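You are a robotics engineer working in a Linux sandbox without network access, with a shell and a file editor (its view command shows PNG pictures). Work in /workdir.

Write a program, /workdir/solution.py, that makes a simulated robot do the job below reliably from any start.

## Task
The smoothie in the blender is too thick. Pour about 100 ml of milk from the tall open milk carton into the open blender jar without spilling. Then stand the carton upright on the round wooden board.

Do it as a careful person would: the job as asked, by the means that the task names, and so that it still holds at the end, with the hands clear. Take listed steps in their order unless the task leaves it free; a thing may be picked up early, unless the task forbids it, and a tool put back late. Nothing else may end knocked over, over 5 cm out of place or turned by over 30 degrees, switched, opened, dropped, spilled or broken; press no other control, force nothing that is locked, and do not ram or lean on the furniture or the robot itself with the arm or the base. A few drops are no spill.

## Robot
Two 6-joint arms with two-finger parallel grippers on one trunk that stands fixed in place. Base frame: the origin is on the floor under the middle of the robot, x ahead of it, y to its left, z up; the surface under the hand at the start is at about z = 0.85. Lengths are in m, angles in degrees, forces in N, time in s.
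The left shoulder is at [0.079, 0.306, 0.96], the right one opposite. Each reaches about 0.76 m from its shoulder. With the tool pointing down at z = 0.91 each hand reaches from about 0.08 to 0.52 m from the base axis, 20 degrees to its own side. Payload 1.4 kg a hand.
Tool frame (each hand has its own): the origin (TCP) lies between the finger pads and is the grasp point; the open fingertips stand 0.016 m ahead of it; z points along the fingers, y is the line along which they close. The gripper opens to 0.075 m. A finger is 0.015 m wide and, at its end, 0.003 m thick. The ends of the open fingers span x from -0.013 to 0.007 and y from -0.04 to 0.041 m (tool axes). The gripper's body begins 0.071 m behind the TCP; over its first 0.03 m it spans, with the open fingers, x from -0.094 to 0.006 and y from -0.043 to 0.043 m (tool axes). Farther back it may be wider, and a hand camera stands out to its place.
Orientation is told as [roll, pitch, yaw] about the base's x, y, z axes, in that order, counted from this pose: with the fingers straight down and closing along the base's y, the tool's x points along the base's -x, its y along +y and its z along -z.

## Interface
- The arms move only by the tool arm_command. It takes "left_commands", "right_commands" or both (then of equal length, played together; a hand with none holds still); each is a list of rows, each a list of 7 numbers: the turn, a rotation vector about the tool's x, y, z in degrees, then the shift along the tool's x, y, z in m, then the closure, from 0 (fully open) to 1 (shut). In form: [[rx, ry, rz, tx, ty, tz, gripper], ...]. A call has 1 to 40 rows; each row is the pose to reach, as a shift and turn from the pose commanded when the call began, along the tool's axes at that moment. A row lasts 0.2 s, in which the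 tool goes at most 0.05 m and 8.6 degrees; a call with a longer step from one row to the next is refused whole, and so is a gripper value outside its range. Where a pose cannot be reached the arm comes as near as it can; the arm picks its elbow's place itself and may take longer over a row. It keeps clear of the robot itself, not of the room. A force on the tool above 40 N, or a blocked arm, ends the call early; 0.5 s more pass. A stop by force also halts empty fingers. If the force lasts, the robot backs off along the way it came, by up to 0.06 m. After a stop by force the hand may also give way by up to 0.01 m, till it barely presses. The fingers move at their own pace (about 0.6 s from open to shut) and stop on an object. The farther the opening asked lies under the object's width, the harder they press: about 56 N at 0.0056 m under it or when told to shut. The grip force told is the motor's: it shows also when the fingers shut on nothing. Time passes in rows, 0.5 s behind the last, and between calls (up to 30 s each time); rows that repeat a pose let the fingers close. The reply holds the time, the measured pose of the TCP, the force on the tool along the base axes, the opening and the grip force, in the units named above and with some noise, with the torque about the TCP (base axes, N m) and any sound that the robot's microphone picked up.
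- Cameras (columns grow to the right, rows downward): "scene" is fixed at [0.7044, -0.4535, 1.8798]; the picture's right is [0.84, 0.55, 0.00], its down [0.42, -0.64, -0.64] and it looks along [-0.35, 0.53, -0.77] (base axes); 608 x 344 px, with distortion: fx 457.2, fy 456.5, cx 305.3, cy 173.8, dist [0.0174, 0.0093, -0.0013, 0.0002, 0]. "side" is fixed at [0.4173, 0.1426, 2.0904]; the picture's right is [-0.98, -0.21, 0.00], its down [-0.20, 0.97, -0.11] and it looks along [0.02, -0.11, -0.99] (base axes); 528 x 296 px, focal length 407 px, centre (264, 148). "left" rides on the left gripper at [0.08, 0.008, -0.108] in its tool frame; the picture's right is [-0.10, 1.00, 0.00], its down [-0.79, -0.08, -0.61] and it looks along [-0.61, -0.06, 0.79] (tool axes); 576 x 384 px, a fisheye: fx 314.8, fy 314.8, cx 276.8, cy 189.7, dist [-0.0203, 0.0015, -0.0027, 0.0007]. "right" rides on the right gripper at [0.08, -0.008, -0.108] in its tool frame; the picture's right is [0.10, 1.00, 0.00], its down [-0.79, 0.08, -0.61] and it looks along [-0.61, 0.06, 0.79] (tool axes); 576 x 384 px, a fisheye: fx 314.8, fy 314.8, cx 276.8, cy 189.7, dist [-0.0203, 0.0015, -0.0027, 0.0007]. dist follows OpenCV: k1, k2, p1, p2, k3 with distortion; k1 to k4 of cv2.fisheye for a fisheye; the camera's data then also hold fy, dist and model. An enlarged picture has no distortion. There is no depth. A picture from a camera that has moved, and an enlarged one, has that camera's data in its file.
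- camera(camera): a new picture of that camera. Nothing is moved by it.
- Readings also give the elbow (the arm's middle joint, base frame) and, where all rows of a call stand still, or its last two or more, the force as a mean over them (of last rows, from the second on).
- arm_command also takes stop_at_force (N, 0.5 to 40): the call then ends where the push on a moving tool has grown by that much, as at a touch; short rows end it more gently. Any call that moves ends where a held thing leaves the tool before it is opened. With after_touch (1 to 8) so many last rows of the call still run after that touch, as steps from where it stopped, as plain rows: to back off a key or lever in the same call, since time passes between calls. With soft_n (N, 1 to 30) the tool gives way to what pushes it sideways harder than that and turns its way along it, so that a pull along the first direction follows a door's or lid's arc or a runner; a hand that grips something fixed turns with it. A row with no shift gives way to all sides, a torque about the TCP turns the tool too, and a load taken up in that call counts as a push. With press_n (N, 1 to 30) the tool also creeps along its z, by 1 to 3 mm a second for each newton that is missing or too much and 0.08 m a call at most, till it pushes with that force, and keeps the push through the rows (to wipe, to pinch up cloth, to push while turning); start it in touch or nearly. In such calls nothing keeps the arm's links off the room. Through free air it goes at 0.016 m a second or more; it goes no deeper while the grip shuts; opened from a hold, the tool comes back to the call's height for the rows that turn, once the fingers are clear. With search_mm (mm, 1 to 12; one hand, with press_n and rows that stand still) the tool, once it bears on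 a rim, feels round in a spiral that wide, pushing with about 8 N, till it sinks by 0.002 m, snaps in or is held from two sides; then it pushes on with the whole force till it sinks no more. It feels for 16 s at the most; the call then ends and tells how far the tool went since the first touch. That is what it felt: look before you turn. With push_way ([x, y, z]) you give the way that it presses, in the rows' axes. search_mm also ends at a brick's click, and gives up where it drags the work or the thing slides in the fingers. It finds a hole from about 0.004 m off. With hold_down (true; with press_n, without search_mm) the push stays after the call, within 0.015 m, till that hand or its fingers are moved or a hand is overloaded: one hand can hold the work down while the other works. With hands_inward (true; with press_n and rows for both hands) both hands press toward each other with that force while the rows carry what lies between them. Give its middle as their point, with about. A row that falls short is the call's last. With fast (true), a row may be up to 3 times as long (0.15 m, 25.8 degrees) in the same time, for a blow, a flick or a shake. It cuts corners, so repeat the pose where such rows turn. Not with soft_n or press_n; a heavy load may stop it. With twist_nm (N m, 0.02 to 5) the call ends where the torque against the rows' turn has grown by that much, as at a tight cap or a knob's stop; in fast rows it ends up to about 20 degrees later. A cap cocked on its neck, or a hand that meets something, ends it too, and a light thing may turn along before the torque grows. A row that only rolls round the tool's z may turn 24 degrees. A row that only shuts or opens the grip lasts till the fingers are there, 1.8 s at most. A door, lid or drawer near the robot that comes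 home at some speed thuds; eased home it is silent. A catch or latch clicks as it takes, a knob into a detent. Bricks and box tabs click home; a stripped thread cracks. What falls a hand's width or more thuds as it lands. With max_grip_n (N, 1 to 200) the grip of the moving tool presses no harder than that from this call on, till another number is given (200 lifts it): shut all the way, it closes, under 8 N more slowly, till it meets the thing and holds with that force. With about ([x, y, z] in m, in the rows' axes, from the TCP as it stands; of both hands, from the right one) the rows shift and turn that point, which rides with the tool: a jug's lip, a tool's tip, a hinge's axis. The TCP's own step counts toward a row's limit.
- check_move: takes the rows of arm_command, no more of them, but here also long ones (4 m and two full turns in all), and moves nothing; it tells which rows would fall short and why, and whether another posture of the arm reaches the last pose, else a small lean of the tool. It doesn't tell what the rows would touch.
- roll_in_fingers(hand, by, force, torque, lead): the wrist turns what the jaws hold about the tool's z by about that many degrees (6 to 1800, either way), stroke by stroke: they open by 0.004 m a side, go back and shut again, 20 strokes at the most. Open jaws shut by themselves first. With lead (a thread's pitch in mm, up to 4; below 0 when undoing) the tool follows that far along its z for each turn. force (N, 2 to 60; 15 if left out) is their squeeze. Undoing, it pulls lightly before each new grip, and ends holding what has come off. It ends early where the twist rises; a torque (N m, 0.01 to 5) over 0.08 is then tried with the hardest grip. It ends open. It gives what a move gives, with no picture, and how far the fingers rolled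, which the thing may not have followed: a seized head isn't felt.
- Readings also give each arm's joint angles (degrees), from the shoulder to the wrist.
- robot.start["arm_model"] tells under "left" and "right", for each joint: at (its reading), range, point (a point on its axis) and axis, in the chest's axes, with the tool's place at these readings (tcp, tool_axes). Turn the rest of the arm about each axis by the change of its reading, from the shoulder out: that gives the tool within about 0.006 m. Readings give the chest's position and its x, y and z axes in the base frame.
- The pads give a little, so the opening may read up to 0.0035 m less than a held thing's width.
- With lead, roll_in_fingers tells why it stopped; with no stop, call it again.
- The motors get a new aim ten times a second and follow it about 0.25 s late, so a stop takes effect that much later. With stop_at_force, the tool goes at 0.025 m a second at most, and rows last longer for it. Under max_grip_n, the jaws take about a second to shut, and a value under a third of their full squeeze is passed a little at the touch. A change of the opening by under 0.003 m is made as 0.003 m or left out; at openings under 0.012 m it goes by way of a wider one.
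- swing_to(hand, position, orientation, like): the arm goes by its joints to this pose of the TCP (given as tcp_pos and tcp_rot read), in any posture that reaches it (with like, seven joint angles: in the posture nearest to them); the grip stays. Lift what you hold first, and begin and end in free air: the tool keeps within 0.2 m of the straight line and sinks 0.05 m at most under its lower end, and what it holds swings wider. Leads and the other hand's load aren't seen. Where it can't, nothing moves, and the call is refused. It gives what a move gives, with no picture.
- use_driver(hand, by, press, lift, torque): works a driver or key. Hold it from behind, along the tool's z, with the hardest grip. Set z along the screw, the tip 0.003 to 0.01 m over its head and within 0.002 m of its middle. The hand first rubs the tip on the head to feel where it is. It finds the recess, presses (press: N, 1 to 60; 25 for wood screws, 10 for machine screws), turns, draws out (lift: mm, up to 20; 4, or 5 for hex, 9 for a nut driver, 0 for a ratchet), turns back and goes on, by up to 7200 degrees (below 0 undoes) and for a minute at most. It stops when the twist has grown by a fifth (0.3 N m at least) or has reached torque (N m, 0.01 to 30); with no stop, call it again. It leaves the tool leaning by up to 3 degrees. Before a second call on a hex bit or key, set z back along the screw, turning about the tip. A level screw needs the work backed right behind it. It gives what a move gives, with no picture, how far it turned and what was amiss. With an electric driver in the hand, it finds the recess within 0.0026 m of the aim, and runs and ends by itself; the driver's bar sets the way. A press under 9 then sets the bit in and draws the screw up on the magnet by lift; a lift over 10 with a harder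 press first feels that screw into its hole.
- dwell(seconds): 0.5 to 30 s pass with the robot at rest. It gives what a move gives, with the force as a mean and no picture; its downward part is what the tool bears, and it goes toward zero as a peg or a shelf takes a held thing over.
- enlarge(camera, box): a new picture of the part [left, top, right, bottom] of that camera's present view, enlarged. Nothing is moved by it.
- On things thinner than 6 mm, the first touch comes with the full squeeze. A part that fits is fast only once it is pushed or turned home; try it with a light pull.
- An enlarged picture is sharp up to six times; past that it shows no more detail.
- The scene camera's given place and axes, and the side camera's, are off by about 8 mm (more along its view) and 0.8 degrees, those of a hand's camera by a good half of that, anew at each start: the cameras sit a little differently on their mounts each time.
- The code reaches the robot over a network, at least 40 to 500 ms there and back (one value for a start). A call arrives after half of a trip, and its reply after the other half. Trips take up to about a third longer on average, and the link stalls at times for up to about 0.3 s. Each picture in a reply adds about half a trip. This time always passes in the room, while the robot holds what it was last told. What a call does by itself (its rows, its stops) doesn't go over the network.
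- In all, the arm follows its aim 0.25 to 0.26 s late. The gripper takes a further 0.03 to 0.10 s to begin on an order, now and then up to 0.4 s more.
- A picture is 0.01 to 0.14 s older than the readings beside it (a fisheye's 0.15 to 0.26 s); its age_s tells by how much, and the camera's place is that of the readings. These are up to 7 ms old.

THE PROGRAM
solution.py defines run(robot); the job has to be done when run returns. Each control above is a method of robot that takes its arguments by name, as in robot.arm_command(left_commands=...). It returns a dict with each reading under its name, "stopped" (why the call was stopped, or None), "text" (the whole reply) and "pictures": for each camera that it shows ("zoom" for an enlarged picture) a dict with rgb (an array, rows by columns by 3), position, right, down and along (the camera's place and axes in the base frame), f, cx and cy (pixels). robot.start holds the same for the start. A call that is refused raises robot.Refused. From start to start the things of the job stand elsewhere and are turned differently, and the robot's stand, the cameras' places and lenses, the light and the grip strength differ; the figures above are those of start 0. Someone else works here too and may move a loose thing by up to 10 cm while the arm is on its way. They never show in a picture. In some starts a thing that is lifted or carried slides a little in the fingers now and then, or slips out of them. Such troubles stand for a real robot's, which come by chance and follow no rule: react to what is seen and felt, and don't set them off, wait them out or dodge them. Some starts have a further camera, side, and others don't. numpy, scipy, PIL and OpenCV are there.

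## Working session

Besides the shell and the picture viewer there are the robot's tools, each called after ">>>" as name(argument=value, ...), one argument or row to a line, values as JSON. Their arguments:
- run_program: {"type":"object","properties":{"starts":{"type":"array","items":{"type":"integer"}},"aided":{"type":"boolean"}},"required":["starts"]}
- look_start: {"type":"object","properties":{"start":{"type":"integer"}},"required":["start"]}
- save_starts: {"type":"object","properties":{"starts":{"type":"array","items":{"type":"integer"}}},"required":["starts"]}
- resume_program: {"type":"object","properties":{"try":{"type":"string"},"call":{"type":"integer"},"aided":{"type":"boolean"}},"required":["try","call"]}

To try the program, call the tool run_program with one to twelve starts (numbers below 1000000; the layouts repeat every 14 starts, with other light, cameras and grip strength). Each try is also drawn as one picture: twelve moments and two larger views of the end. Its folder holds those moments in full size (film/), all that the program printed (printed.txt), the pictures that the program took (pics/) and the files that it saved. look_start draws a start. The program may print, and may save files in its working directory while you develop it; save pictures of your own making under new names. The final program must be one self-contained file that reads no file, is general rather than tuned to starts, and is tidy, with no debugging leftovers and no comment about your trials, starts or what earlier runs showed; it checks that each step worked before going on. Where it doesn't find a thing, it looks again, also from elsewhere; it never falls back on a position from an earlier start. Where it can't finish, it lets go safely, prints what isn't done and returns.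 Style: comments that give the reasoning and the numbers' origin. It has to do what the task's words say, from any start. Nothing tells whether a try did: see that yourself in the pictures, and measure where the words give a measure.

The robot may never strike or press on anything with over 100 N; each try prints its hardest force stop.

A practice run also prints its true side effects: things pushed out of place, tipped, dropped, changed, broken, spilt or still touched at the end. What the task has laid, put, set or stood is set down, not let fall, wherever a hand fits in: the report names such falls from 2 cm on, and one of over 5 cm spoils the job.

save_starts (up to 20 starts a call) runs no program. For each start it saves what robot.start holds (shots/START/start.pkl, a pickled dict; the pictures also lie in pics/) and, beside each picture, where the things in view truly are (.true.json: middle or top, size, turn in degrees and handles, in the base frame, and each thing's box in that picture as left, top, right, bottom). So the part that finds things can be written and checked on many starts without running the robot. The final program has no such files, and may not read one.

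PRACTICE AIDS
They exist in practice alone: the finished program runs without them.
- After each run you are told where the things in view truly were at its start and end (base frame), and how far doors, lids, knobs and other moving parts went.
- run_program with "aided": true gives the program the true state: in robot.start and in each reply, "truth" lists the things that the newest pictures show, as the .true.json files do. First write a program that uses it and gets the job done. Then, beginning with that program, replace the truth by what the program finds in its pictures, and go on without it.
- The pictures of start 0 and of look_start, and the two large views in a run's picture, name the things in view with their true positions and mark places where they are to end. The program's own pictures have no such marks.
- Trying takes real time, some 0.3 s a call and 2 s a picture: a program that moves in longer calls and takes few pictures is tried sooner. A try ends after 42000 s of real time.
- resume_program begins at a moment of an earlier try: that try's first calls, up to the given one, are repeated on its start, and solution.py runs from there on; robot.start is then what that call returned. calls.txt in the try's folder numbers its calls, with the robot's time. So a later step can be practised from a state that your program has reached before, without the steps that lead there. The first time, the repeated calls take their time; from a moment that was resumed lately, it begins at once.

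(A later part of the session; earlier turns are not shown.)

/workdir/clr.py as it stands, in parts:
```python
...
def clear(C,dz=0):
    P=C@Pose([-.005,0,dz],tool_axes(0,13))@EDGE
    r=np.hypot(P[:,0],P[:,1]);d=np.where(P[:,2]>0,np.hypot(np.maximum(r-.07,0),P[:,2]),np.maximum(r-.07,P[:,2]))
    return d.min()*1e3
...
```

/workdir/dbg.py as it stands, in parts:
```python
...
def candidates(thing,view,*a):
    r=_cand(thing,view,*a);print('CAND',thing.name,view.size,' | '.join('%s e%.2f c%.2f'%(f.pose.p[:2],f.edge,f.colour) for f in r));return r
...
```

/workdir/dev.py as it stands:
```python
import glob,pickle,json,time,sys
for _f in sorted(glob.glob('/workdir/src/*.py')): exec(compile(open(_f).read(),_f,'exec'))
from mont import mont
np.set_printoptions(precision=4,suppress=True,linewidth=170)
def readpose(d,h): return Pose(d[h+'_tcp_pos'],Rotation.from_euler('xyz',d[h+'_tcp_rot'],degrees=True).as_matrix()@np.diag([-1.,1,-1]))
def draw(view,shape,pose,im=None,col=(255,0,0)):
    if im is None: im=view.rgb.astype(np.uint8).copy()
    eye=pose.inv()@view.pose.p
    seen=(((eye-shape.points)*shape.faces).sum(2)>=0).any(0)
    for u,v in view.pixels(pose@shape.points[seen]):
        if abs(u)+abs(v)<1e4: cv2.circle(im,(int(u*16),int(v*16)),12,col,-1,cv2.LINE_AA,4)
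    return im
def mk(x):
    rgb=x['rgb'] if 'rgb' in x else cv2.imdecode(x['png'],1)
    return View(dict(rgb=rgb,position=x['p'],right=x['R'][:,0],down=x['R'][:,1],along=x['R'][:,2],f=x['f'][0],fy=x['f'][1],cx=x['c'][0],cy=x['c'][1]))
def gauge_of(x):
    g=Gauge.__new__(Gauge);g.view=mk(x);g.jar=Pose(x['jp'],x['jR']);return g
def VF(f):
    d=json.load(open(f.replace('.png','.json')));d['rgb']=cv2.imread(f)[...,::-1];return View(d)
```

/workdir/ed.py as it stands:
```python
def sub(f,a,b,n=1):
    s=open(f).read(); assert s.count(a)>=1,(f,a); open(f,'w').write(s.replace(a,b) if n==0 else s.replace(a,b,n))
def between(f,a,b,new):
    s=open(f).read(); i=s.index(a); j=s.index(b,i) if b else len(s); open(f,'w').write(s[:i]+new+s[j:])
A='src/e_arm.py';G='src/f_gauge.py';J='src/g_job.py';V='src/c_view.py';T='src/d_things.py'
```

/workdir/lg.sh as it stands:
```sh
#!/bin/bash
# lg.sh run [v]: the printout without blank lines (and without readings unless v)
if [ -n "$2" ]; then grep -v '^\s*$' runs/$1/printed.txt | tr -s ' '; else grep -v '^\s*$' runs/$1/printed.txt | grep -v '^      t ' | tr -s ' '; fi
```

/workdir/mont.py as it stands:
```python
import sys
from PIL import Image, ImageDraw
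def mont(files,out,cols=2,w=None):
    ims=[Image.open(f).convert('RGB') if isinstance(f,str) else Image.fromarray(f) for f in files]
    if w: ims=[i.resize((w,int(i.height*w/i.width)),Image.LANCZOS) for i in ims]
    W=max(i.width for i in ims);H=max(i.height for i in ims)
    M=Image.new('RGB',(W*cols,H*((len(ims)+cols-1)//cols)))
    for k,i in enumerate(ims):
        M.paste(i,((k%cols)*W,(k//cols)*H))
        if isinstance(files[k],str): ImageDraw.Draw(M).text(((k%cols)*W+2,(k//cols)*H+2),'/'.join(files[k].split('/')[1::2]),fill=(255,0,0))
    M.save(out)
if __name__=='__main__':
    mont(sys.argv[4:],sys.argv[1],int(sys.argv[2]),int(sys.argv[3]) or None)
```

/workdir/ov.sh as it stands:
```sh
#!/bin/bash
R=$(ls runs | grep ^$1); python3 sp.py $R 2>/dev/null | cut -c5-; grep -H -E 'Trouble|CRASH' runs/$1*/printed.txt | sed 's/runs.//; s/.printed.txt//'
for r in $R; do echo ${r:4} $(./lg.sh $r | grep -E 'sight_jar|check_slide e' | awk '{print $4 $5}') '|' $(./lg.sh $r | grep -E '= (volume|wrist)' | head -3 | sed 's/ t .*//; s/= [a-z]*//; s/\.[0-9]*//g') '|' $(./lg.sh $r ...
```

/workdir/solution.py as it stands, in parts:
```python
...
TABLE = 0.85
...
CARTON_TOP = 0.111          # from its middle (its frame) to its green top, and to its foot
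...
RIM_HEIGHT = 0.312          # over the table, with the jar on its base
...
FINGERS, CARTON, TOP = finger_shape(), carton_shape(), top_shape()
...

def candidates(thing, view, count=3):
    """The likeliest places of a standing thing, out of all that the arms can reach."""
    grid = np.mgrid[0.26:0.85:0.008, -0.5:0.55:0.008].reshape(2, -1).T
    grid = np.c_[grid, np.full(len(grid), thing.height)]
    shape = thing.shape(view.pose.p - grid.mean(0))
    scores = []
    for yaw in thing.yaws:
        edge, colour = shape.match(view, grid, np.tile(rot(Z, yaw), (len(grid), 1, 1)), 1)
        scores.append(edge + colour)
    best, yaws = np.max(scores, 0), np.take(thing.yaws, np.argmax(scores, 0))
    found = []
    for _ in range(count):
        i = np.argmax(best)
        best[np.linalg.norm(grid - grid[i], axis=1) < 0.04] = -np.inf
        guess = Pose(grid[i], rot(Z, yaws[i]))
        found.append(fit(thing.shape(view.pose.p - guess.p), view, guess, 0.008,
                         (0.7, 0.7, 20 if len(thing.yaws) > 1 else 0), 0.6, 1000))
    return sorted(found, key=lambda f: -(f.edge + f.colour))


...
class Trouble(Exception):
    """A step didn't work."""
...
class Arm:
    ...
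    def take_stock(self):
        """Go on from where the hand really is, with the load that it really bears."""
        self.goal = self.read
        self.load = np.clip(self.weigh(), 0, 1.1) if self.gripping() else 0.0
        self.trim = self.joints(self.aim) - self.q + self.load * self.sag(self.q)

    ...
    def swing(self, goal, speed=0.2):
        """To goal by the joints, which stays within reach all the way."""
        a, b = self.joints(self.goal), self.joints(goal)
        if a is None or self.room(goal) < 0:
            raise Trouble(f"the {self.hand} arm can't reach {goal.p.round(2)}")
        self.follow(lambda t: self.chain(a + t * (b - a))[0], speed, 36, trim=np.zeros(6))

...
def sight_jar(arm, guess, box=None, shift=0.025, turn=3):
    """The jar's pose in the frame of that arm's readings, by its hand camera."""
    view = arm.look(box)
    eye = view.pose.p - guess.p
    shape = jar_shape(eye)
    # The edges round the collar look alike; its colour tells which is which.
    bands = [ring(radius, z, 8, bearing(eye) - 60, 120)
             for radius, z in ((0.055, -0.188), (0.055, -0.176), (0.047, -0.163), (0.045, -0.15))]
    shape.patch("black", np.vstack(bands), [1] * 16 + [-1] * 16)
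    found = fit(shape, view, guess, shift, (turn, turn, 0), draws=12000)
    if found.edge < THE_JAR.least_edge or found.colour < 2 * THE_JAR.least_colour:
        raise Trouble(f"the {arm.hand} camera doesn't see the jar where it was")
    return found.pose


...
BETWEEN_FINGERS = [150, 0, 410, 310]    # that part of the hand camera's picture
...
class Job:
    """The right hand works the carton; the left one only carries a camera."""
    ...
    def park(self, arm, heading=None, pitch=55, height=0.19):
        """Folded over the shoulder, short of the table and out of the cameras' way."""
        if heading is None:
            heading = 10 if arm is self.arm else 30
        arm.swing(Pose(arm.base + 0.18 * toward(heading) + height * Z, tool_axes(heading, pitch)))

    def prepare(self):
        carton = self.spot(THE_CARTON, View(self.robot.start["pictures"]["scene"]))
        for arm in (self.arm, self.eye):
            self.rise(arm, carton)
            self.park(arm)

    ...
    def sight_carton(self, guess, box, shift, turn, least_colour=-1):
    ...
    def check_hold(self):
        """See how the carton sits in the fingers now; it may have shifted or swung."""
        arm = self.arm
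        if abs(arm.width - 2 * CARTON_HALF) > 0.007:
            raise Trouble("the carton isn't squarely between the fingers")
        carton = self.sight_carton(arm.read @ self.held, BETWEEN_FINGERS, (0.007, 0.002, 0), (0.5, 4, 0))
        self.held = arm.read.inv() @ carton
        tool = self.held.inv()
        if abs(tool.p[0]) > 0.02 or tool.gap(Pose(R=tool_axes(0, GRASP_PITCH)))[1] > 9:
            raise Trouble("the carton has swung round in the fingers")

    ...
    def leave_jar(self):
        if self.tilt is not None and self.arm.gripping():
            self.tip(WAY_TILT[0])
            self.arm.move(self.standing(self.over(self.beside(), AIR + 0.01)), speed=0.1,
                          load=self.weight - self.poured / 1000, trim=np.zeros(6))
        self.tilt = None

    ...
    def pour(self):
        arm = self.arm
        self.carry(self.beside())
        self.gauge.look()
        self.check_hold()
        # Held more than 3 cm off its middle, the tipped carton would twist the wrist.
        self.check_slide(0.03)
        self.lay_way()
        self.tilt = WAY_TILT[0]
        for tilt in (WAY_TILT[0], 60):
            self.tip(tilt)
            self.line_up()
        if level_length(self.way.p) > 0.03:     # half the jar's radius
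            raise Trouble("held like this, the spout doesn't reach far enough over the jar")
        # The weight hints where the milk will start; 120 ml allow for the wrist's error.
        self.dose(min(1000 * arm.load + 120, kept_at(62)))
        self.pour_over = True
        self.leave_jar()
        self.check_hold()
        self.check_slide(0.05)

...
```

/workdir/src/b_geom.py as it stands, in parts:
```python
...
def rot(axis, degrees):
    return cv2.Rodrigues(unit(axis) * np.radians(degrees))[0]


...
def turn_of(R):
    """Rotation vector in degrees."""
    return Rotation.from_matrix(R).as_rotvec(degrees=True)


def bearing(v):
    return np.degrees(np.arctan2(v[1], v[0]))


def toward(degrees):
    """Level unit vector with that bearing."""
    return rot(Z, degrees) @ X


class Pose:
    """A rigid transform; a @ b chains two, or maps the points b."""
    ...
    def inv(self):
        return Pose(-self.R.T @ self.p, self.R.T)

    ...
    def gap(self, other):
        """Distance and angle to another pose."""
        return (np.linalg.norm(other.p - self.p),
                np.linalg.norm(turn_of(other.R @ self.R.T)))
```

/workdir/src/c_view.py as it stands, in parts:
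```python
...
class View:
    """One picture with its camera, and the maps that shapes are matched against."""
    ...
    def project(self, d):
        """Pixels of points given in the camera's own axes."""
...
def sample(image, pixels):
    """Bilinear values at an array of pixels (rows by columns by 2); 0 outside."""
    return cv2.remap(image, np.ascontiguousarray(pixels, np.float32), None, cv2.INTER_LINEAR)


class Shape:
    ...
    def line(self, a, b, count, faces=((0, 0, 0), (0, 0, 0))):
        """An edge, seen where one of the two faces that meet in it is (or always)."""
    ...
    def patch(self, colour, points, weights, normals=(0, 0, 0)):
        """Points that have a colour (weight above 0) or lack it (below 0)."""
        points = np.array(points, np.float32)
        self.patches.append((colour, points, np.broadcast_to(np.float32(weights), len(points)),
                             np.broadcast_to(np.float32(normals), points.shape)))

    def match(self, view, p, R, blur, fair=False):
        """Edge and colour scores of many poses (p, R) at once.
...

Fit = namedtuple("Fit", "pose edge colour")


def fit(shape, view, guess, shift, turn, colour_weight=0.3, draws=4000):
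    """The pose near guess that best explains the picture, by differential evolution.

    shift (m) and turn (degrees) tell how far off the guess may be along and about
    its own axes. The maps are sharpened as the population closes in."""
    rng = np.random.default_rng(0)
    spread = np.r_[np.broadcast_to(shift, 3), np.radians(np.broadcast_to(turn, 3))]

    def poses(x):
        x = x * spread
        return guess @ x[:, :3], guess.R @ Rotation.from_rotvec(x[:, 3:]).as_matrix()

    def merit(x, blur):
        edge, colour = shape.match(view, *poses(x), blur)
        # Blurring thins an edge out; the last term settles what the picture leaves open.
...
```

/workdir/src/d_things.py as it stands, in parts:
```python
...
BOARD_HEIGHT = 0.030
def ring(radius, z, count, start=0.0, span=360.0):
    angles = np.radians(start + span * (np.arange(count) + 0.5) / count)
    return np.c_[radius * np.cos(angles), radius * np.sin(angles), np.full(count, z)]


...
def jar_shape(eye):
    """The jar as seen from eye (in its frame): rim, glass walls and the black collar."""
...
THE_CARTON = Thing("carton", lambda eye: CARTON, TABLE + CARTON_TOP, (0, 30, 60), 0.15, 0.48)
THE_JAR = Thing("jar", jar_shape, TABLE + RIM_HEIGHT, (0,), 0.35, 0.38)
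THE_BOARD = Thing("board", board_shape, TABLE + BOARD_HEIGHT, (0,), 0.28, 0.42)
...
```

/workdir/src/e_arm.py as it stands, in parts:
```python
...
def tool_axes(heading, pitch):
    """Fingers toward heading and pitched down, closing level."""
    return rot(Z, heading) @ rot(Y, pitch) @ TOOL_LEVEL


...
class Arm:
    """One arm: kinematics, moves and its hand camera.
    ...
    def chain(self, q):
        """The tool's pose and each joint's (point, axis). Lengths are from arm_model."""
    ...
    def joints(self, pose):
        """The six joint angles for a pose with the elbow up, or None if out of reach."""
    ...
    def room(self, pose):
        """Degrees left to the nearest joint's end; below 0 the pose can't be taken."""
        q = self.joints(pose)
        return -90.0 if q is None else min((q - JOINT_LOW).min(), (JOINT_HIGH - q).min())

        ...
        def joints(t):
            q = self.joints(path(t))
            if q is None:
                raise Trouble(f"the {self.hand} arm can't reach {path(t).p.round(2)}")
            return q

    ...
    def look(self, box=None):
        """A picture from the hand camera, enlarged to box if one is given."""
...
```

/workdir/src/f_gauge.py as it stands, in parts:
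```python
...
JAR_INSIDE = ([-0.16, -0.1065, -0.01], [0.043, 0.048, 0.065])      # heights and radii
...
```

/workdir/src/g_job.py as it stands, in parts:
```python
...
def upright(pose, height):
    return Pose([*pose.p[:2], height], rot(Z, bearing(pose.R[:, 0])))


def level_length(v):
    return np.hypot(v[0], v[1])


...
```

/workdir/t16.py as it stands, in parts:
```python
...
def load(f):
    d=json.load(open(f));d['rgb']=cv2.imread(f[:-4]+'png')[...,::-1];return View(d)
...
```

```bash
cd /workdir && export OMP_NUM_THREADS=1; ls runs/028_start266671/pics | head -24 | tr '\n' ' '; cat >> dev.py <<'E'
def VF(f):
    d=json.load(open(f.replace('.png','.json')));d['rgb']=cv2.imread(f)[...,::-1];return View(d)
E
cat > f1.py <<'E'
exec(open('dev.py').read())
fs=sorted(glob.glob('runs/028_start266671/pics/*.png'))[4:9];ims=[]
for f in fs:
    v=VF(f);r=candidates(THE_JAR,v)
    print(f[-14:],' | '.join('%s e%.2f c%.2f'%(x.pose.p[:2].round(3),x.edge,x.colour) for x in r))
    ims.append(draw(v,jar_shape(v.pose.p-r[0].pose.p),r[0].pose) if 0 else v.rgb.astype(np.uint8))
ims=[cv2.resize(i,(int(i.shape[1]*300/i.shape[0]),300)) for i in ims[1:]]
cv2.imwrite('pics/m2.png',np.hstack(ims)[...,::-1])
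E
python3 f1.py
```

```text
000_left.json 000_left.png 000_right.json 000_right.png 000_scene.json 000_scene.png 000_side.json 000_side.png 009_scene.json 009_scene.png 010_scene.json 010_scene.png 011_side.json 011_side.png 013_left.json 013_left.png 017_left.json 017_left.png 020_scene.json 020_scene.png 021_side.json 021_side.png 024_scene.json 024_scene.png /009_scene.png [0.657 0.01 ] e0.61 c0.31 | [ 0.5   -0.133] e0.22 c0.20 | [0.547 0.447] e0.32 c0.05
/010_scene.png [0.657 0.01 ] e0.61 c0.33 | [ 0.5   -0.132] e0.21 c0.20 | [0.548 0.452] e0.33 c0.05
s/011_side.png [ 0.64  -0.033] e0.55 c0.14 | [ 0.428 -0.438] e0.13 c0.29 | [0.576 0.212] e0.26 c0.16
s/013_left.png [ 0.637 -0.04 ] e0.29 c0.50 | [ 0.706 -0.068] e0.23 c0.55 | [ 0.863 -0.131] e0.21 c0.54
s/017_left.png [0.435 0.014] e0.25 c0.47 | [0.38  0.047] e0.28 c0.37 | [0.48  0.082] e0.14 c0.46
```

View /workdir/pics/m2.png

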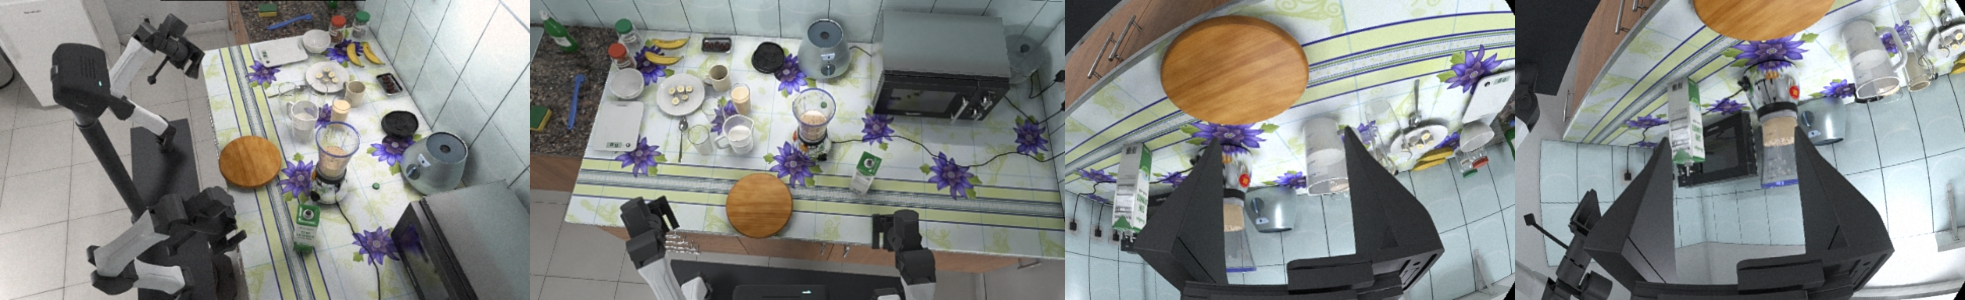

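>>> save_starts(
  starts=[300000,300001,300002,300003,300004,300005,300006,300007,300008,300009,300010,300011,300012,300013,300014,300015,300016,300017,300018,300019],
)

```text
shots/300000: start.pkl, pics/000_scene.true.json, pics/000_right.true.json, pics/000_left.true.json, pics/000_side.true.json
shots/300001: start.pkl, pics/000_scene.true.json, pics/000_right.true.json, pics/000_left.true.json, pics/000_side.true.json
shots/300002: start.pkl, pics/000_scene.true.json, pics/000_right.true.json, pics/000_left.true.json, pics/000_side.true.json
shots/300003: start.pkl, pics/000_scene.true.json, pics/000_right.true.json, pics/000_left.true.json, pics/000_side.true.json
shots/300004: start.pkl, pics/000_scene.true.json, pics/000_right.true.json, pics/000_left.true.json, pics/000_side.true.json
shots/300005: start.pkl, pics/000_scene.true.json, pics/000_right.true.json, pics/000_left.true.json, pics/000_side.true.json
shots/300006: start.pkl, pics/000_scene.true.json, pics/000_right.true.json, pics/000_left.true.json, pics/000_side.true.json
shots/300007: start.pkl, pics/000_scene.true.json, pics/000_right.true.json, pics/000_left.true.json, pics/000_side.true.json
shots/300008: start.pkl, pics/000_scene.true.json, pics/000_right.true.json, pics/000_left.true.json, pics/000_side.true.json
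shots/300009: start.pkl, pics/000_scene.true.json, pics/000_right.true.json, pics/000_left.true.json, pics/000_side.true.json
shots/300010: start.pkl, pics/000_scene.true.json, pics/000_right.true.json, pics/000_left.true.json, pics/000_side.true.json
shots/300011: start.pkl, pics/000_scene.true.json, pics/000_right.true.json, pics/000_left.true.json, pics/000_side.true.json
shots/300012: start.pkl, pics/000_scene.true.json, pics/000_right.true.json, pics/000_left.true.json, pics/000_side.true.json
shots/300013: start.pkl, pics/000_scene.true.json, pics/000_right.true.json, pics/000_left.true.json, pics/000_side.true.json
shots/300014: start.pkl, pics/000_scene.true.json, pics/000_right.true.json, pics/000_left.true.json, pics/000_side.true.json
shots/300015: start.pkl, pics/000_scene.true.json, pics/000_right.true.json, pics/000_left.true.json, pics/000_side.true.json
shots/300016: start.pkl, pics/000_scene.true.json, pics/000_right.true.json, pics/000_left.true.json, pics/000_side.true.json
shots/300017: start.pkl, pics/000_scene.true.json, pics/000_right.true.json, pics/000_left.true.json, pics/000_side.true.json
shots/300018: start.pkl, pics/000_scene.true.json, pics/000_right.true.json, pics/000_left.true.json, pics/000_side.true.json
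shots/300019: start.pkl, pics/000_scene.true.json, pics/000_right.true.json, pics/000_left.true.json, pics/000_side.true.json
```

>>> save_starts(
  starts=[40,41,42,43,44,45,46,47,48,49,50,51,52,53,54,55,56,57,58,59],
)

```text
shots/40: start.pkl, pics/000_scene.true.json, pics/000_right.true.json, pics/000_left.true.json, pics/000_side.true.json
shots/41: start.pkl, pics/000_scene.true.json, pics/000_right.true.json, pics/000_left.true.json, pics/000_side.true.json
shots/42: start.pkl, pics/000_scene.true.json, pics/000_right.true.json, pics/000_left.true.json, pics/000_side.true.json
shots/43: start.pkl, pics/000_scene.true.json, pics/000_right.true.json, pics/000_left.true.json, pics/000_side.true.json
shots/44: start.pkl, pics/000_scene.true.json, pics/000_right.true.json, pics/000_left.true.json, pics/000_side.true.json
shots/45: start.pkl, pics/000_scene.true.json, pics/000_right.true.json, pics/000_left.true.json, pics/000_side.true.json
shots/46: start.pkl, pics/000_scene.true.json, pics/000_right.true.json, pics/000_left.true.json, pics/000_side.true.json
shots/47: start.pkl, pics/000_scene.true.json, pics/000_right.true.json, pics/000_left.true.json, pics/000_side.true.json
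shots/48: start.pkl, pics/000_scene.true.json, pics/000_right.true.json, pics/000_left.true.json, pics/000_side.true.json
shots/49: start.pkl, pics/000_scene.true.json, pics/000_right.true.json, pics/000_left.true.json, pics/000_side.true.json
shots/50: start.pkl, pics/000_scene.true.json, pics/000_right.true.json, pics/000_left.true.json, pics/000_side.true.json
shots/51: start.pkl, pics/000_scene.true.json, pics/000_right.true.json, pics/000_left.true.json, pics/000_side.true.json
shots/52: start.pkl, pics/000_scene.true.json, pics/000_right.true.json, pics/000_left.true.json, pics/000_side.true.json
shots/53: start.pkl, pics/000_scene.true.json, pics/000_right.true.json, pics/000_left.true.json, pics/000_side.true.json
shots/54: start.pkl, pics/000_scene.true.json, pics/000_right.true.json, pics/000_left.true.json, pics/000_side.true.json
shots/55: start.pkl, pics/000_scene.true.json, pics/000_right.true.json, pics/000_left.true.json, pics/000_side.true.json
shots/56: start.pkl, pics/000_scene.true.json, pics/000_right.true.json, pics/000_left.true.json, pics/000_side.true.json
shots/57: start.pkl, pics/000_scene.true.json, pics/000_right.true.json, pics/000_left.true.json, pics/000_side.true.json
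shots/58: start.pkl, pics/000_scene.true.json, pics/000_right.true.json, pics/000_left.true.json, pics/000_side.true.json
shots/59: start.pkl, pics/000_scene.true.json, pics/000_right.true.json, pics/000_left.true.json, pics/000_side.true.json
```

>>> save_starts(
  starts=[60,61,62,63,64,65,66,67,68,69,70,71,72,73,74,75,76,77,78,266671],
)

```text
shots/60: start.pkl, pics/000_scene.true.json, pics/000_right.true.json, pics/000_left.true.json, pics/000_side.true.json
shots/61: start.pkl, pics/000_scene.true.json, pics/000_right.true.json, pics/000_left.true.json, pics/000_side.true.json
shots/62: start.pkl, pics/000_scene.true.json, pics/000_right.true.json, pics/000_left.true.json, pics/000_side.true.json
shots/63: start.pkl, pics/000_scene.true.json, pics/000_right.true.json, pics/000_left.true.json, pics/000_side.true.json
shots/64: start.pkl, pics/000_scene.true.json, pics/000_right.true.json, pics/000_left.true.json, pics/000_side.true.json
shots/65: start.pkl, pics/000_scene.true.json, pics/000_right.true.json, pics/000_left.true.json, pics/000_side.true.json
shots/66: start.pkl, pics/000_scene.true.json, pics/000_right.true.json, pics/000_left.true.json, pics/000_side.true.json
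shots/67: start.pkl, pics/000_scene.true.json, pics/000_right.true.json, pics/000_left.true.json, pics/000_side.true.json
shots/68: start.pkl, pics/000_scene.true.json, pics/000_right.true.json, pics/000_left.true.json, pics/000_side.true.json
shots/69: start.pkl, pics/000_scene.true.json, pics/000_right.true.json, pics/000_left.true.json, pics/000_side.true.json
shots/70: start.pkl, pics/000_scene.true.json, pics/000_right.true.json, pics/000_left.true.json, pics/000_side.true.json
shots/71: start.pkl, pics/000_scene.true.json, pics/000_right.true.json, pics/000_left.true.json, pics/000_side.true.json
shots/72: start.pkl, pics/000_scene.true.json, pics/000_right.true.json, pics/000_left.true.json, pics/000_side.true.json
shots/73: start.pkl, pics/000_scene.true.json, pics/000_right.true.json, pics/000_left.true.json, pics/000_side.true.json
shots/74: start.pkl, pics/000_scene.true.json, pics/000_right.true.json, pics/000_left.true.json, pics/000_side.true.json
shots/75: start.pkl, pics/000_scene.true.json, pics/000_right.true.json, pics/000_left.true.json, pics/000_side.true.json
shots/76: start.pkl, pics/000_scene.true.json, pics/000_right.true.json, pics/000_left.true.json, pics/000_side.true.json
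shots/77: start.pkl, pics/000_scene.true.json, pics/000_right.true.json, pics/000_left.true.json, pics/000_side.true.json
shots/78: start.pkl, pics/000_scene.true.json, pics/000_right.true.json, pics/000_left.true.json, pics/000_side.true.json
shots/266671: start.pkl, pics/000_scene.true.json, pics/000_right.true.json, pics/000_left.true.json, pics/000_side.true.json
```

```bash
cd /workdir && nproc; python3 -c "
import json;d=json.load(open('shots/0/pics/000_scene.true.json'));print(type(d),list(d)[:6]);print(str(d)[:400])"
```

```text
2
<class 'dict'> ['time_s', 'things']
{'time_s': 0.0, 'things': [{'name': 'milk carton', 'centre': [0.37, -0.18, 0.966], 'size': [0.069, 0.069, 0.233], 'yaw': 84.0, 'tilt': 0, 'foot_top_z': [0.85, 1.083], 'box': [219, 254, 274, 339]}, {'name': 'blender jar', 'centre': [0.637, 0.07, 1.068], 'size': [0.14, 0.14, 0.188], 'yaw': -90.0, 'tilt': 0, 'foot_top_z': [0.974, 1.162], 'box': [394, 191, 475, 288]}, {'name': 'round wooden board', 'c
```

```bash
cd /workdir && export OMP_NUM_THREADS=1; cat > stat1.py <<'E'
exec(open('dev.py').read())
from multiprocessing import Pool
cv2.setNumThreads(1)
NAMES={'carton':'milk carton','jar':'blender jar','board':'round wooden board'}
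def truth(s):
    out={}
    for f in glob.glob(f'shots/{s%14}/pics/*.true.json'):
        for t in json.load(open(f))['things']:out[t['name']]=np.array(t['centre'])
    return out
def one(a):
    s,cam,f=a;v=VF(f);T=truth(s);o=[]
    for th in (THE_CARTON,THE_JAR,THE_BOARD):
        o.append((s,cam,th.name,[(level_length(x.pose.p-T[NAMES[th.name]]),x.edge,x.colour) for x in candidates(th,v)]))
    return o
if __name__=='__main__':
    jobs=[(int(d.split('/')[1]),c,f'{d}/pics/000_{c}.png') for d in glob.glob('shots/*') for c in('scene','side')]
    jobs+=[(int(d.split('start')[1]),'parked',sorted(glob.glob(d+'/pics/*scene.png'))[1]) for d in glob.glob('runs/02[2678]*')]
    pickle.dump(sum(Pool(2).map(one,jobs),[]),open('stat1.pkl','wb'))
E
cat > stat2.py <<'E'
exec(open('dev.py').read())
R=pickle.load(open('stat1.pkl','rb'))
for th in (THE_CARTON,THE_JAR,THE_BOARD):
    for cam in('scene','side','parked'):
        rs=[r for r in R if r[1]==cam and r[2]==th.name]
        good=[(r[0],)+max((x for x in r[3] if x[0]<.075),key=lambda x:x[1]+x[2],default=(9,0,0)) for r in rs]
        bad=[(r[0],)+x for r in rs for x in r[3] if x[0]>=.12]
        g=np.array([x for x in good if x[1]<1]);ok=lambda x:x[2]>=th.least_edge and x[3]>=th.least_colour
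        print(th.name,cam,len(rs),'unseen',len(rs)-len(g),'rej',sum(not ok(x) for x in g),'d50/max %.0f %.0f'%(np.median(g[:,1])*1e3,g[:,1].max()*1e3),'e',np.percentile(g[:,2],[0,5,50]).round(2),'c',np.percentile(g[:,3],[0,5,50]).round(2),'sum',np.percentile(g[:,2]+g[:,3],[0,5,50]).round(2),'false ok',sum(map(ok,bad)),'top',['%.2f/%.2f'%x[2:] for x in sorted(bad,key=lambda x:-x[2]-x[3])[:3]])
E
time timeout 570 python3 stat1.py && python3 stat2.py
```

```text
carton scene 80 unseen 0 rej 2 d50/max 15 53 e [0.17 0.2  0.42] c [0.39 0.56 0.83] sum [0.58 0.79 1.24] false ok 0 top ['0.35/0.29', '0.32/0.29', '0.33/0.28']
carton side 80 unseen 0 rej 0 d50/max 9 20 e [0.44 0.49 0.6 ] c [0.71 0.86 0.95] sum [1.16 1.37 1.53] false ok 0 top ['0.57/0.00', '0.57/0.00', '0.54/0.00']
carton parked 29 unseen 0 rej 0 d50/max 18 31 e [0.29 0.3  0.43] c [0.51 0.59 0.84] sum [0.81 0.99 1.27] false ok 0 top ['0.27/0.29', '0.17/0.38', '0.26/0.29']
jar scene 80 unseen 0 rej 4 d50/max 11 44 e [0.3  0.5  0.55] c [0.31 0.41 0.63] sum [0.86 0.92 1.17] false ok 0 top ['0.33/0.19', '0.29/0.23', '0.23/0.29']
jar side 80 unseen 0 rej 28 d50/max 6 23 e [0.44 0.5  0.58] c [0.09 0.15 0.54] sum [0.61 0.71 1.12] false ok 0 top ['0.45/0.10', '0.22/0.25', '0.34/0.12']
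jar parked 29 unseen 0 rej 1 d50/max 14 45 e [0.47 0.51 0.55] c [0.31 0.44 0.65] sum [0.92 0.96 1.19] false ok 0 top ['0.35/0.16', '0.31/0.20', '0.30/0.20']
board scene 80 unseen 0 rej 1 d50/max 15 46 e [0.31 0.34 0.61] c [0.42 0.45 0.96] sum [0.75 0.82 1.59] false ok 0 top ['0.33/0.23', '0.30/0.23', '0.28/0.22']
board side 80 unseen 0 rej 1 d50/max 8 21 e [0.35 0.55 0.65] c [0.41 0.9  0.99] sum [0.76 1.46 1.64] false ok 0 top ['0.28/0.06', '0.27/0.06']
board parked 29 unseen 0 rej 0 d50/max 17 49 e [0.48 0.48 0.65] c [0.71 0.75 0.99] sum [1.19 1.24 1.64] false ok 0 top []
real	1m10.604s
user	2m15.011s
sys	0m2.775s
```

```bash
cd /workdir && export OMP_NUM_THREADS=1; cat > f2.py <<'E'
exec(open('stat1.py').read().split("def one")[0])
import re,collections
S=collections.defaultdict(list)
for f in glob.glob('runs/0[12]*/printed.txt'):
    if f<'runs/013':continue
    for l in open(f):
        m=re.match(r'FIT \d+ (\w+) e(\S+) c(\S+)',l)
        if m:S[m[1]].append((float(m[2]),float(m[3])))
for k,v in S.items():print(k,len(v),np.percentile(v,[0,2,10,50],axis=0).T.round(2).tolist())
T=truth(266671)
for f in ('013','017'):
  for p in (-3,0,3,6):
    v=VF(f'runs/028_start266671/pics/{f}_left.png');v.pose=v.pose@Pose(R=rot(X,p));o=[]
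    for th in (THE_CARTON,THE_JAR,THE_BOARD):
        o.append(' '.join('%.0f:%.2f/%.2f'%(level_length(x.pose.p-T[NAMES[th.name]])*1e3,x.edge,x.colour) for x in candidates(th,v)[:2]))
    print(f,p,' | '.join(o))
raised=THE_CARTON._replace(height=THE_CARTON.height+BOARD_HEIGHT);A=[]
for d in glob.glob('runs/02[2678]*'):
    if '266671' in d:continue
    fs=sorted(glob.glob(d+'/pics/*scene.png'));row=[]
    for th,f in((THE_BOARD,fs[-2]),(THE_BOARD,fs[-1]),(raised,fs[-1])):
        x=candidates(th,VF(f))[0];row+=[x.edge,x.colour,x.edge+x.colour]
    A.append(row)
print('over/end board/end carton min',np.min(A,0).round(2))
E
python3 f2.py
```

```text
calibrate 82 [[0.66, 0.66, 0.69, 0.72], [0.0, 0.0, 0.0, 0.0]]
sight_jar 138 [[0.31, 0.37, 0.48, 0.56], [0.81, 0.84, 0.89, 1.74]]
sight_carton 541 [[0.35, 0.5, 0.57, 0.65], [-0.33, 0.0, 0.0, 0.0]]
check_slide 73 [[0.32, 0.35, 0.38, 0.47], [0.64, 0.66, 0.84, 1.0]]
spout_miss 289 [[0.41, 0.42, 0.45, 0.53], [0.17, 0.24, 0.42, 0.79]]
013 -3 256:0.35/0.69 297:0.31/0.72 | 215:0.34/0.00 221:0.33/0.00 | 22:0.67/0.96 20:0.69/0.93
013 0 165:0.38/0.74 43:0.44/0.67 | 10:0.29/0.50 79:0.23/0.55 | 15:0.68/0.96 17:0.69/0.94
013 3 105:0.24/0.66 68:0.17/0.68 | 309:0.35/-0.00 293:0.31/0.00 | 21:0.67/0.93 21:0.65/0.95
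013 6 334:0.60/0.00 520:0.59/0.00 | 278:0.46/0.01 196:0.39/0.01 | 40:0.55/0.95 40:0.52/0.96
017 -3 288:0.29/0.44 229:0.25/0.46 | 302:0.51/0.00 192:0.50/0.00 | 65:0.60/0.61 58:0.60/0.58
017 0 22:0.45/0.53 24:0.44/0.53 | 207:0.25/0.47 269:0.28/0.37 | 28:0.65/0.49 28:0.62/0.52
017 3 128:0.28/0.43 345:0.39/0.00 | 345:0.23/0.25 308:0.25/0.09 | 34:0.66/0.49 47:0.66/0.49
017 6 519:0.43/0.00 480:0.37/0.00 | 218:0.21/0.00 352:0.18/0.00 | 76:0.62/0.46 226:0.39/0.04
over/end board/end carton min [0.28 0.43 0.72 0.36 0.53 0.89 0.41 0.65 1.14]
```

```bash
cd /workdir && export OMP_NUM_THREADS=1; grep -H -E 'sight_jar e0\.(3|4[0-4])' runs/01[3-9]*/printed.txt runs/02*/printed.txt | sed 's/runs.//; s/.printed.txt//' | cut -d' ' -f1-5 | tr '\n' ';'; echo; cat > look.py <<'E'
exec(open('dev.py').read())
st=pickle.load(open('shots/0/start.pkl','rb'))
class R:
    start=st
    def camera(s,camera):return st
a=Arm(R(),'left');v=a.look();clear=cv2.erode(np.pad(v.clear[1:-1,1:-1],1),np.ones((31,31)))
def vis(P):
    d=v.pose.inv()@P;return ((sample(clear,v.project(d)[None])[0]>.9)&(d[:,2]>0)).mean()
def box(x,y,z):return np.array([[i,j,k] for i in np.linspace(*x,3) for j in np.linspace(*y,4) for k in z])
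SETS=[box((.34,.54),(-.3,-.05),(.85,1.08)),box((.57,.75),(-.15,.14),(.97,1.16)),box((.28,.53),(-.05,.36),(.88,))]
print('park',a.joints(Pose(a.base+0.18*toward(30)+0.19*Z,tool_axes(30,55))).round())
rng=np.random.default_rng(0);res=[]
for q in rng.uniform([-40,-50,25,-60,10,-112],[70,20,90,84,170,112],(60000,6)):
    q=(q/5).round()*5;T,h=a.chain(q)
    if T.p[2]<1.28 or T.p[1]<.24 or T.p[0]>.42 or h[3][0][1]<.27 or h[3][0][0]<0.02:continue
    v.pose=T@a.true_mount
    if v.pose.p[1]<.24:continue
    s=[vis(P) for P in SETS];res.append((s[0]+s[1]+.7*s[2]+2*(v.pose.p[2]-1.4),q,s,T.p,v.pose.p))
for r in sorted(res,key=lambda r:-r[0])[:8]:print('%.2f'%r[0],r[1],np.round(r[2],2),r[3].round(2),r[4].round(2))
E
python3 look.py
```

```text
013_start2:FIT 4 sight_jar e0.38 c0.86;013_start5:FIT 2 sight_jar e0.44 c0.86;014_start24:FIT 2 sight_jar e0.33 c1.63;014_start24:FIT 3 sight_jar e0.44 c1.19;019_start24:FIT 2 sight_jar e0.32 c1.72;019_start24:FIT 3 sight_jar e0.31 c1.70;019_start24:FIT 4 sight_jar e0.40 c1.31;022_start24:FIT 2 sight_jar e0.43 c1.32;
park [-30. -27.  86.  86.  90.   0.]
2.15 [-30.   0.  40.  80.  20. 110.] [0.92 0.71 0.5 ] [0.33 0.26 1.42] [0.21 0.28 1.49]
1.96 [ 50. -40.  75.  80. 115. -90.] [0.79 0.79 0.58] [0.23 0.27 1.31] [0.17 0.38 1.38]
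1.94 [-40. -10.  40.  75.  20. 105.] [0.54 0.88 0.5 ] [0.27 0.26 1.45] [0.14 0.25 1.49]
1.87 [ 55. -35.  65.  80. 120. -90.] [0.5  0.88 0.67] [0.23 0.27 1.35] [0.17 0.38 1.41]
1.86 [-35. -10.  60.  70.  20. 105.] [0.75 0.71 0.42] [0.33 0.28 1.39] [0.2  0.29 1.45]
1.83 [-15. -10.  35.  70.  40. -95.] [0.58 0.92 0.25] [0.31 0.27 1.45] [0.27 0.4  1.48]
1.82 [-20. -15.  40.  70.  35. -95.] [0.67 0.83 0.25] [0.29 0.27 1.45] [0.24 0.4  1.47]
1.80 [-30. -25.  80.  60.  30. 110.] [0.62 0.79 0.5 ] [0.31 0.25 1.35] [0.18 0.25 1.42]
```

```bash
cd /workdir && ./lg.sh 019_start24 | grep -E 'sight_jar' | head -3; ./lg.sh 022_start24 | grep -E 'sight_jar|wrist' | sed -n '1p;4p'; python3 - <<'E'
import cv2,numpy as np
ims=[cv2.imread(f)[::-1,::-1][20:300,170:430] for f in ('runs/019_start24/d002_sight_jar.jpg','runs/019_start24/d004_sight_jar.jpg','runs/022_start25/d002_sight_jar.jpg')]
cv2.imwrite('pics/m2.png',cv2.resize(np.hstack(ims),None,fx=1.4,fy=1.4,interpolation=cv2.INTER_CUBIC))
E
```

```text
FIT 2 sight_jar e0.32 c1.72 [30.5 24.4 1.2] [0.2 5.2 0. ]
FIT 3 sight_jar e0.31 c1.70 [27.6 27.1 -2.7] [2.3 0.4 0. ]
FIT 4 sight_jar e0.40 c1.31 [ 0. 0.8 -0.2] [1.7 1.4 0. ]
FIT 2 sight_jar e0.43 c1.32 [-6.7 0.3 0.9] [1.3 1.4 0. ]
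= wrist [ 2.86 -3.229]
```

View /workdir/pics/m2.png

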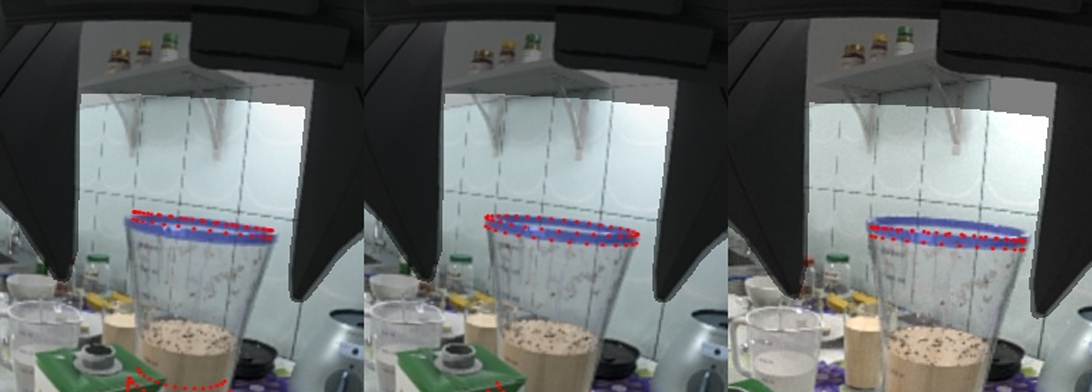

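```bash
cd /workdir && export OMP_NUM_THREADS=1; python3 - <<'E'
from ed import *
sub(V,'''Fit = namedtuple("Fit", "pose edge colour")
''','''Fit = namedtuple("Fit", "pose edge colour")
rng = np.random.default_rng(0)      # shared, so that a second fit searches differently
''')
sub(V,'''    rng = np.random.default_rng(0)
    spread''','''    spread''')
E
cat > f3.py <<'E'
exec(open('dev.py').read())
from multiprocessing import Pool
cv2.setNumThreads(1)
def P(f):
    d=json.load(open(f.replace('.png','.json')));d['rgb']=cv2.imread(f)[...,::-1];return d
ST=pickle.load(open('shots/0/start.pkl','rb'))
class Rb:
    start=ST
    def camera(s,camera):return dict(pictures={camera:P(s.f)})
rb=Rb();ARMS={h:Arm(rb,h) for h in('right','left')}
def shp(eye,walls):
    shape=jar_shape(eye)
    bands=[ring(r,z,8,bearing(eye)-60,120) for r,z in ((0.055,-0.188),(0.055,-0.176),(0.047,-0.163),(0.045,-0.15))]
    shape.patch("black",np.vstack(bands),[1]*16+[-1]*16)
    if walls:
        for side in (toward(bearing(eye)+82),toward(bearing(eye)-82)):
            pts=[(r+walls)*side+z*Z for z,r in zip(*JAR_INSIDE)]
            shape.line(pts[0],pts[1],8);shape.line(pts[1],pts[2],14)
    return shape
def one(a):
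    d,h=a;rb.f=sorted(glob.glob(d+f'/pics/*{h}.png'))[1];v=ARMS[h].look()
    g=upright(candidates(THE_JAR,VF(sorted(glob.glob(d+'/pics/*scene.png'))[1]))[0].pose,THE_JAR.height);o={}
    for w in(0,.001,.0025):o[w]=[tuple([f.pose.p,f.pose.R,f.edge,f.colour]) for f in [fit(shp(v.pose.p-g.p,w),v,g,.025,(3,3,0),draws=12000) for _ in range(6)]]
    return d,h,g.p,o
if __name__=='__main__':
    R=Pool(2).map(one,[(d,h) for d in glob.glob('runs/02[2678]*')+['runs/019_start24','runs/014_start24'] if '266671' not in d for h in('right','left')]);pickle.dump(R,open('f3.pkl','wb'))
    for h in('right','left'):
      for w in(0,.001,.0025):
        D=[];B=[];D3=[]
        for d,hh,g,o in R:
            if hh!=h:continue
            key=lambda f:f[2]+.3*f[3];b=max(o[w],key=key);B.append([b[2],b[3],*turn_of(b[1])[:2]])
            D+=[Pose(*b[:2]).gap(Pose(*f[:2])) for f in o[w]];D3.append(Pose(*max(o[w][:3],key=key)[:2]).gap(Pose(*max(o[w][3:],key=key)[:2])))
        print(h,w,'single',(np.percentile(D,[50,90,100],axis=0)*[1e3,1]).T.round(1).tolist(),'best3',(np.percentile(D3,[90,100],axis=0)*[1e3,1]).T.round(1).tolist(),'min',np.min(B,0)[:2].round(2),'mean',np.mean(B,0).round(2),'sd',np.std(B,0)[2:].round(1))
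E
time timeout 570 python3 f3.py
```

```text
right 0 single [[0.1, 0.5, 25.9], [0.0, 0.1, 5.9]] best3 [[0.3, 24.1], [0.1, 5.2]] min [0.42 1.31] mean [ 0.6   1.7  -0.17  0.99] sd [1.9 2.4]
right 0.001 single [[0.1, 0.5, 27.8], [0.0, 0.1, 6.1]] best3 [[0.3, 20.0], [0.1, 4.8]] min [0.41 1.34] mean [ 0.55  1.69 -0.07  1.3 ] sd [2.  3.1]
right 0.0025 single [[0.1, 0.4, 25.4], [0.0, 0.1, 5.8]] best3 [[0.3, 25.4], [0.1, 5.8]] min [0.43 1.28] mean [0.57 1.7  0.08 0.85] sd [1.9 2.6]
left 0 single [[0.1, 0.4, 2.8], [0.0, 0.1, 0.5]] best3 [[0.4, 0.7], [0.1, 0.2]] min [0.53 1.5 ] mean [ 0.59  1.66 -1.25 -0.8 ] sd [1.5 1.5]
left 0.001 single [[0.1, 0.2, 2.7], [0.0, 0.1, 0.9]] best3 [[0.2, 0.5], [0.1, 0.2]] min [0.49 1.5 ] mean [ 0.54  1.67 -1.15 -1.1 ] sd [1.5 1.6]
left 0.0025 single [[0.1, 0.3, 1.5], [0.0, 0.1, 0.5]] best3 [[0.3, 1.2], [0.1, 0.3]] min [0.49 1.51] mean [ 0.56  1.67 -1.23 -0.98] sd [1.5 1.6]
real	1m41.735s
user	2m59.210s
sys	0m9.418s
```

```bash
cd /workdir && export OMP_NUM_THREADS=1; cat > f4.py <<'E'
exec(open('stat1.py').read().split("def one")[0])
a=Arm.__new__(Arm);a.sign=1;a.base=np.array([.06,-.3,.96])
for up,pitch in((.015,44),(.05,44),(.05,40),(.06,42)):
    o=[]
    for s in range(14):
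        T=truth(s);J=np.r_[T['blender jar'][:2],1.162];c=T['milk carton'];h=bearing(J-a.base)
        posts=[(w,Pose(J-.27*toward(h+w)+up*Z,tool_axes(h+w,pitch))) for w in(0,8,-8,16,-16,24,-24)]
        w,p=max(posts,key=lambda x:(a.room(x[1])>5,min(abs((x[1].inv()@c)[1]),.09)))
        o.append('%d/%.0f/%.0f'%(w,a.room(p),abs((p.inv()@c)[1])*100))
    print(up,pitch,*o)
E
python3 f4.py; grep -n "least_colour\|least_edge" src/*.py | cut -c1-170
```

```text
0.015 44 -8/17/12 -16/13/12 0/21/15 0/21/13 -8/18/11 -16/13/8 0/20/18 -8/17/11 -16/11/12 16/11/7 16/13/5 16/13/10 -16/13/7 0/21/11
0.05 44 -8/-90/12 -8/6/9 0/9/15 0/9/13 0/7/6 -8/6/5 0/7/18 -8/-90/11 0/6/4 0/6/0 8/6/3 8/6/7 -8/6/4 0/9/11
0.05 40 -8/11/12 -16/7/12 0/17/15 0/17/13 -8/14/11 -16/7/8 0/17/18 -8/11/11 -8/14/8 8/14/4 16/7/5 16/7/10 -16/7/7 0/17/11
0.06 42 -8/-90/12 -8/7/9 0/9/15 0/9/13 0/7/6 -8/7/5 0/7/18 -8/-90/11 0/6/4 0/6/0 8/7/3 8/7/7 -8/7/4 0/9/11
src/d_things.py:105:Thing = namedtuple("Thing", "name shape height yaws least_edge least_colour")
src/f_gauge.py:35:    if found.edge < THE_JAR.least_edge or found.colour < 2 * THE_JAR.least_colour:
src/g_job.py:52:            if found.edge >= thing.least_edge and found.colour >= thing.least_colour:
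src/g_job.py:128:    def sight_carton(self, guess, box, shift, turn, least_colour=-1):
src/g_job.py:132:        if (found.edge < 0.33 or found.colour < least_colour
src/g_job.py:154:            carton = self.sight_carton(facing, None, 0.02, (3, 3, 5), least_colour=0.5)
```

```bash
cd /workdir && export OMP_NUM_THREADS=1; python3 - <<'E'
from ed import *
between(T,'Thing = namedtuple','\n\ndef candidates','''# In the room cameras' pictures clutter scores up to about 0.6 for edge and colour together
# and the things themselves about 1.2. A soft lens costs colour, a hiding arm costs edge.
Thing = namedtuple("Thing", "name shape height yaws least_edge least_sum")
THE_CARTON = Thing("carton", lambda eye: CARTON, TABLE + CARTON_TOP, (0, 30, 60), 0.15, 0.68)
THE_JAR = Thing("jar", jar_shape, TABLE + RIM_HEIGHT, (0,), 0.30, 0.65)
THE_BOARD = Thing("board", board_shape, TABLE + BOARD_HEIGHT, (0,), 0.25, 0.65)
''')
sub(J,"found.colour >= thing.least_colour:","found.edge + found.colour >= thing.least_sum:")
between(G,"    found = fit(shape, view, guess, shift","        raise Trouble(f\"the {arm.hand} camera",'''    # A rim seen nearly edge-on has several good fits, so the search is made three times.
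    found = max((fit(shape, view, guess, shift, (turn, turn, 0), draws=12000) for _ in range(3)),
                key=lambda f: f.edge + 0.1 * f.colour)
    if found.edge < THE_JAR.least_edge or found.colour < 0.75:      # of 2, for rim and collar
''')
sub(J,'''        self.leave_jar()
        self.arm.take_stock()''','''        self.room_cameras.reverse()     # in case the first one has misled the hands
        self.leave_jar()
        self.arm.take_stock()''')
sub(J,"        carton = self.sight_carton(arm.read @ self.held, BETWEEN_FINGERS, (0.007, 0.002, 0), (0.5, 4, 0))","        carton = self.sight_carton(arm.read @ self.held, BETWEEN_FINGERS,\n                                   (0.007, 0.002, 0), (0.5, 4, 0))")
E
cat > lk.py <<'E'
def run(robot):
    job=Job(robot);job.prepare();e=job.eye
    for q in ([-30,0,40,80,22,110],[50,-40,75,80,115,-90],[55,-35,70,82,115,-90],[-30,0,50,80,30,-110]):
        e.swing(e.chain(np.array(q,float))[0]);v=e.look();job.park(e)
        print(q,' | '.join(' '.join('%s%.2f/%.2f'%(x.pose.p[:2].round(2),x.edge,x.colour) for x in candidates(t,v)[:2]) for t in(THE_CARTON,THE_JAR,THE_BOARD)))
E
cat src/*.py lk.py > solution.py; python3 -c "import solution"
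```

```text
(no output)
```

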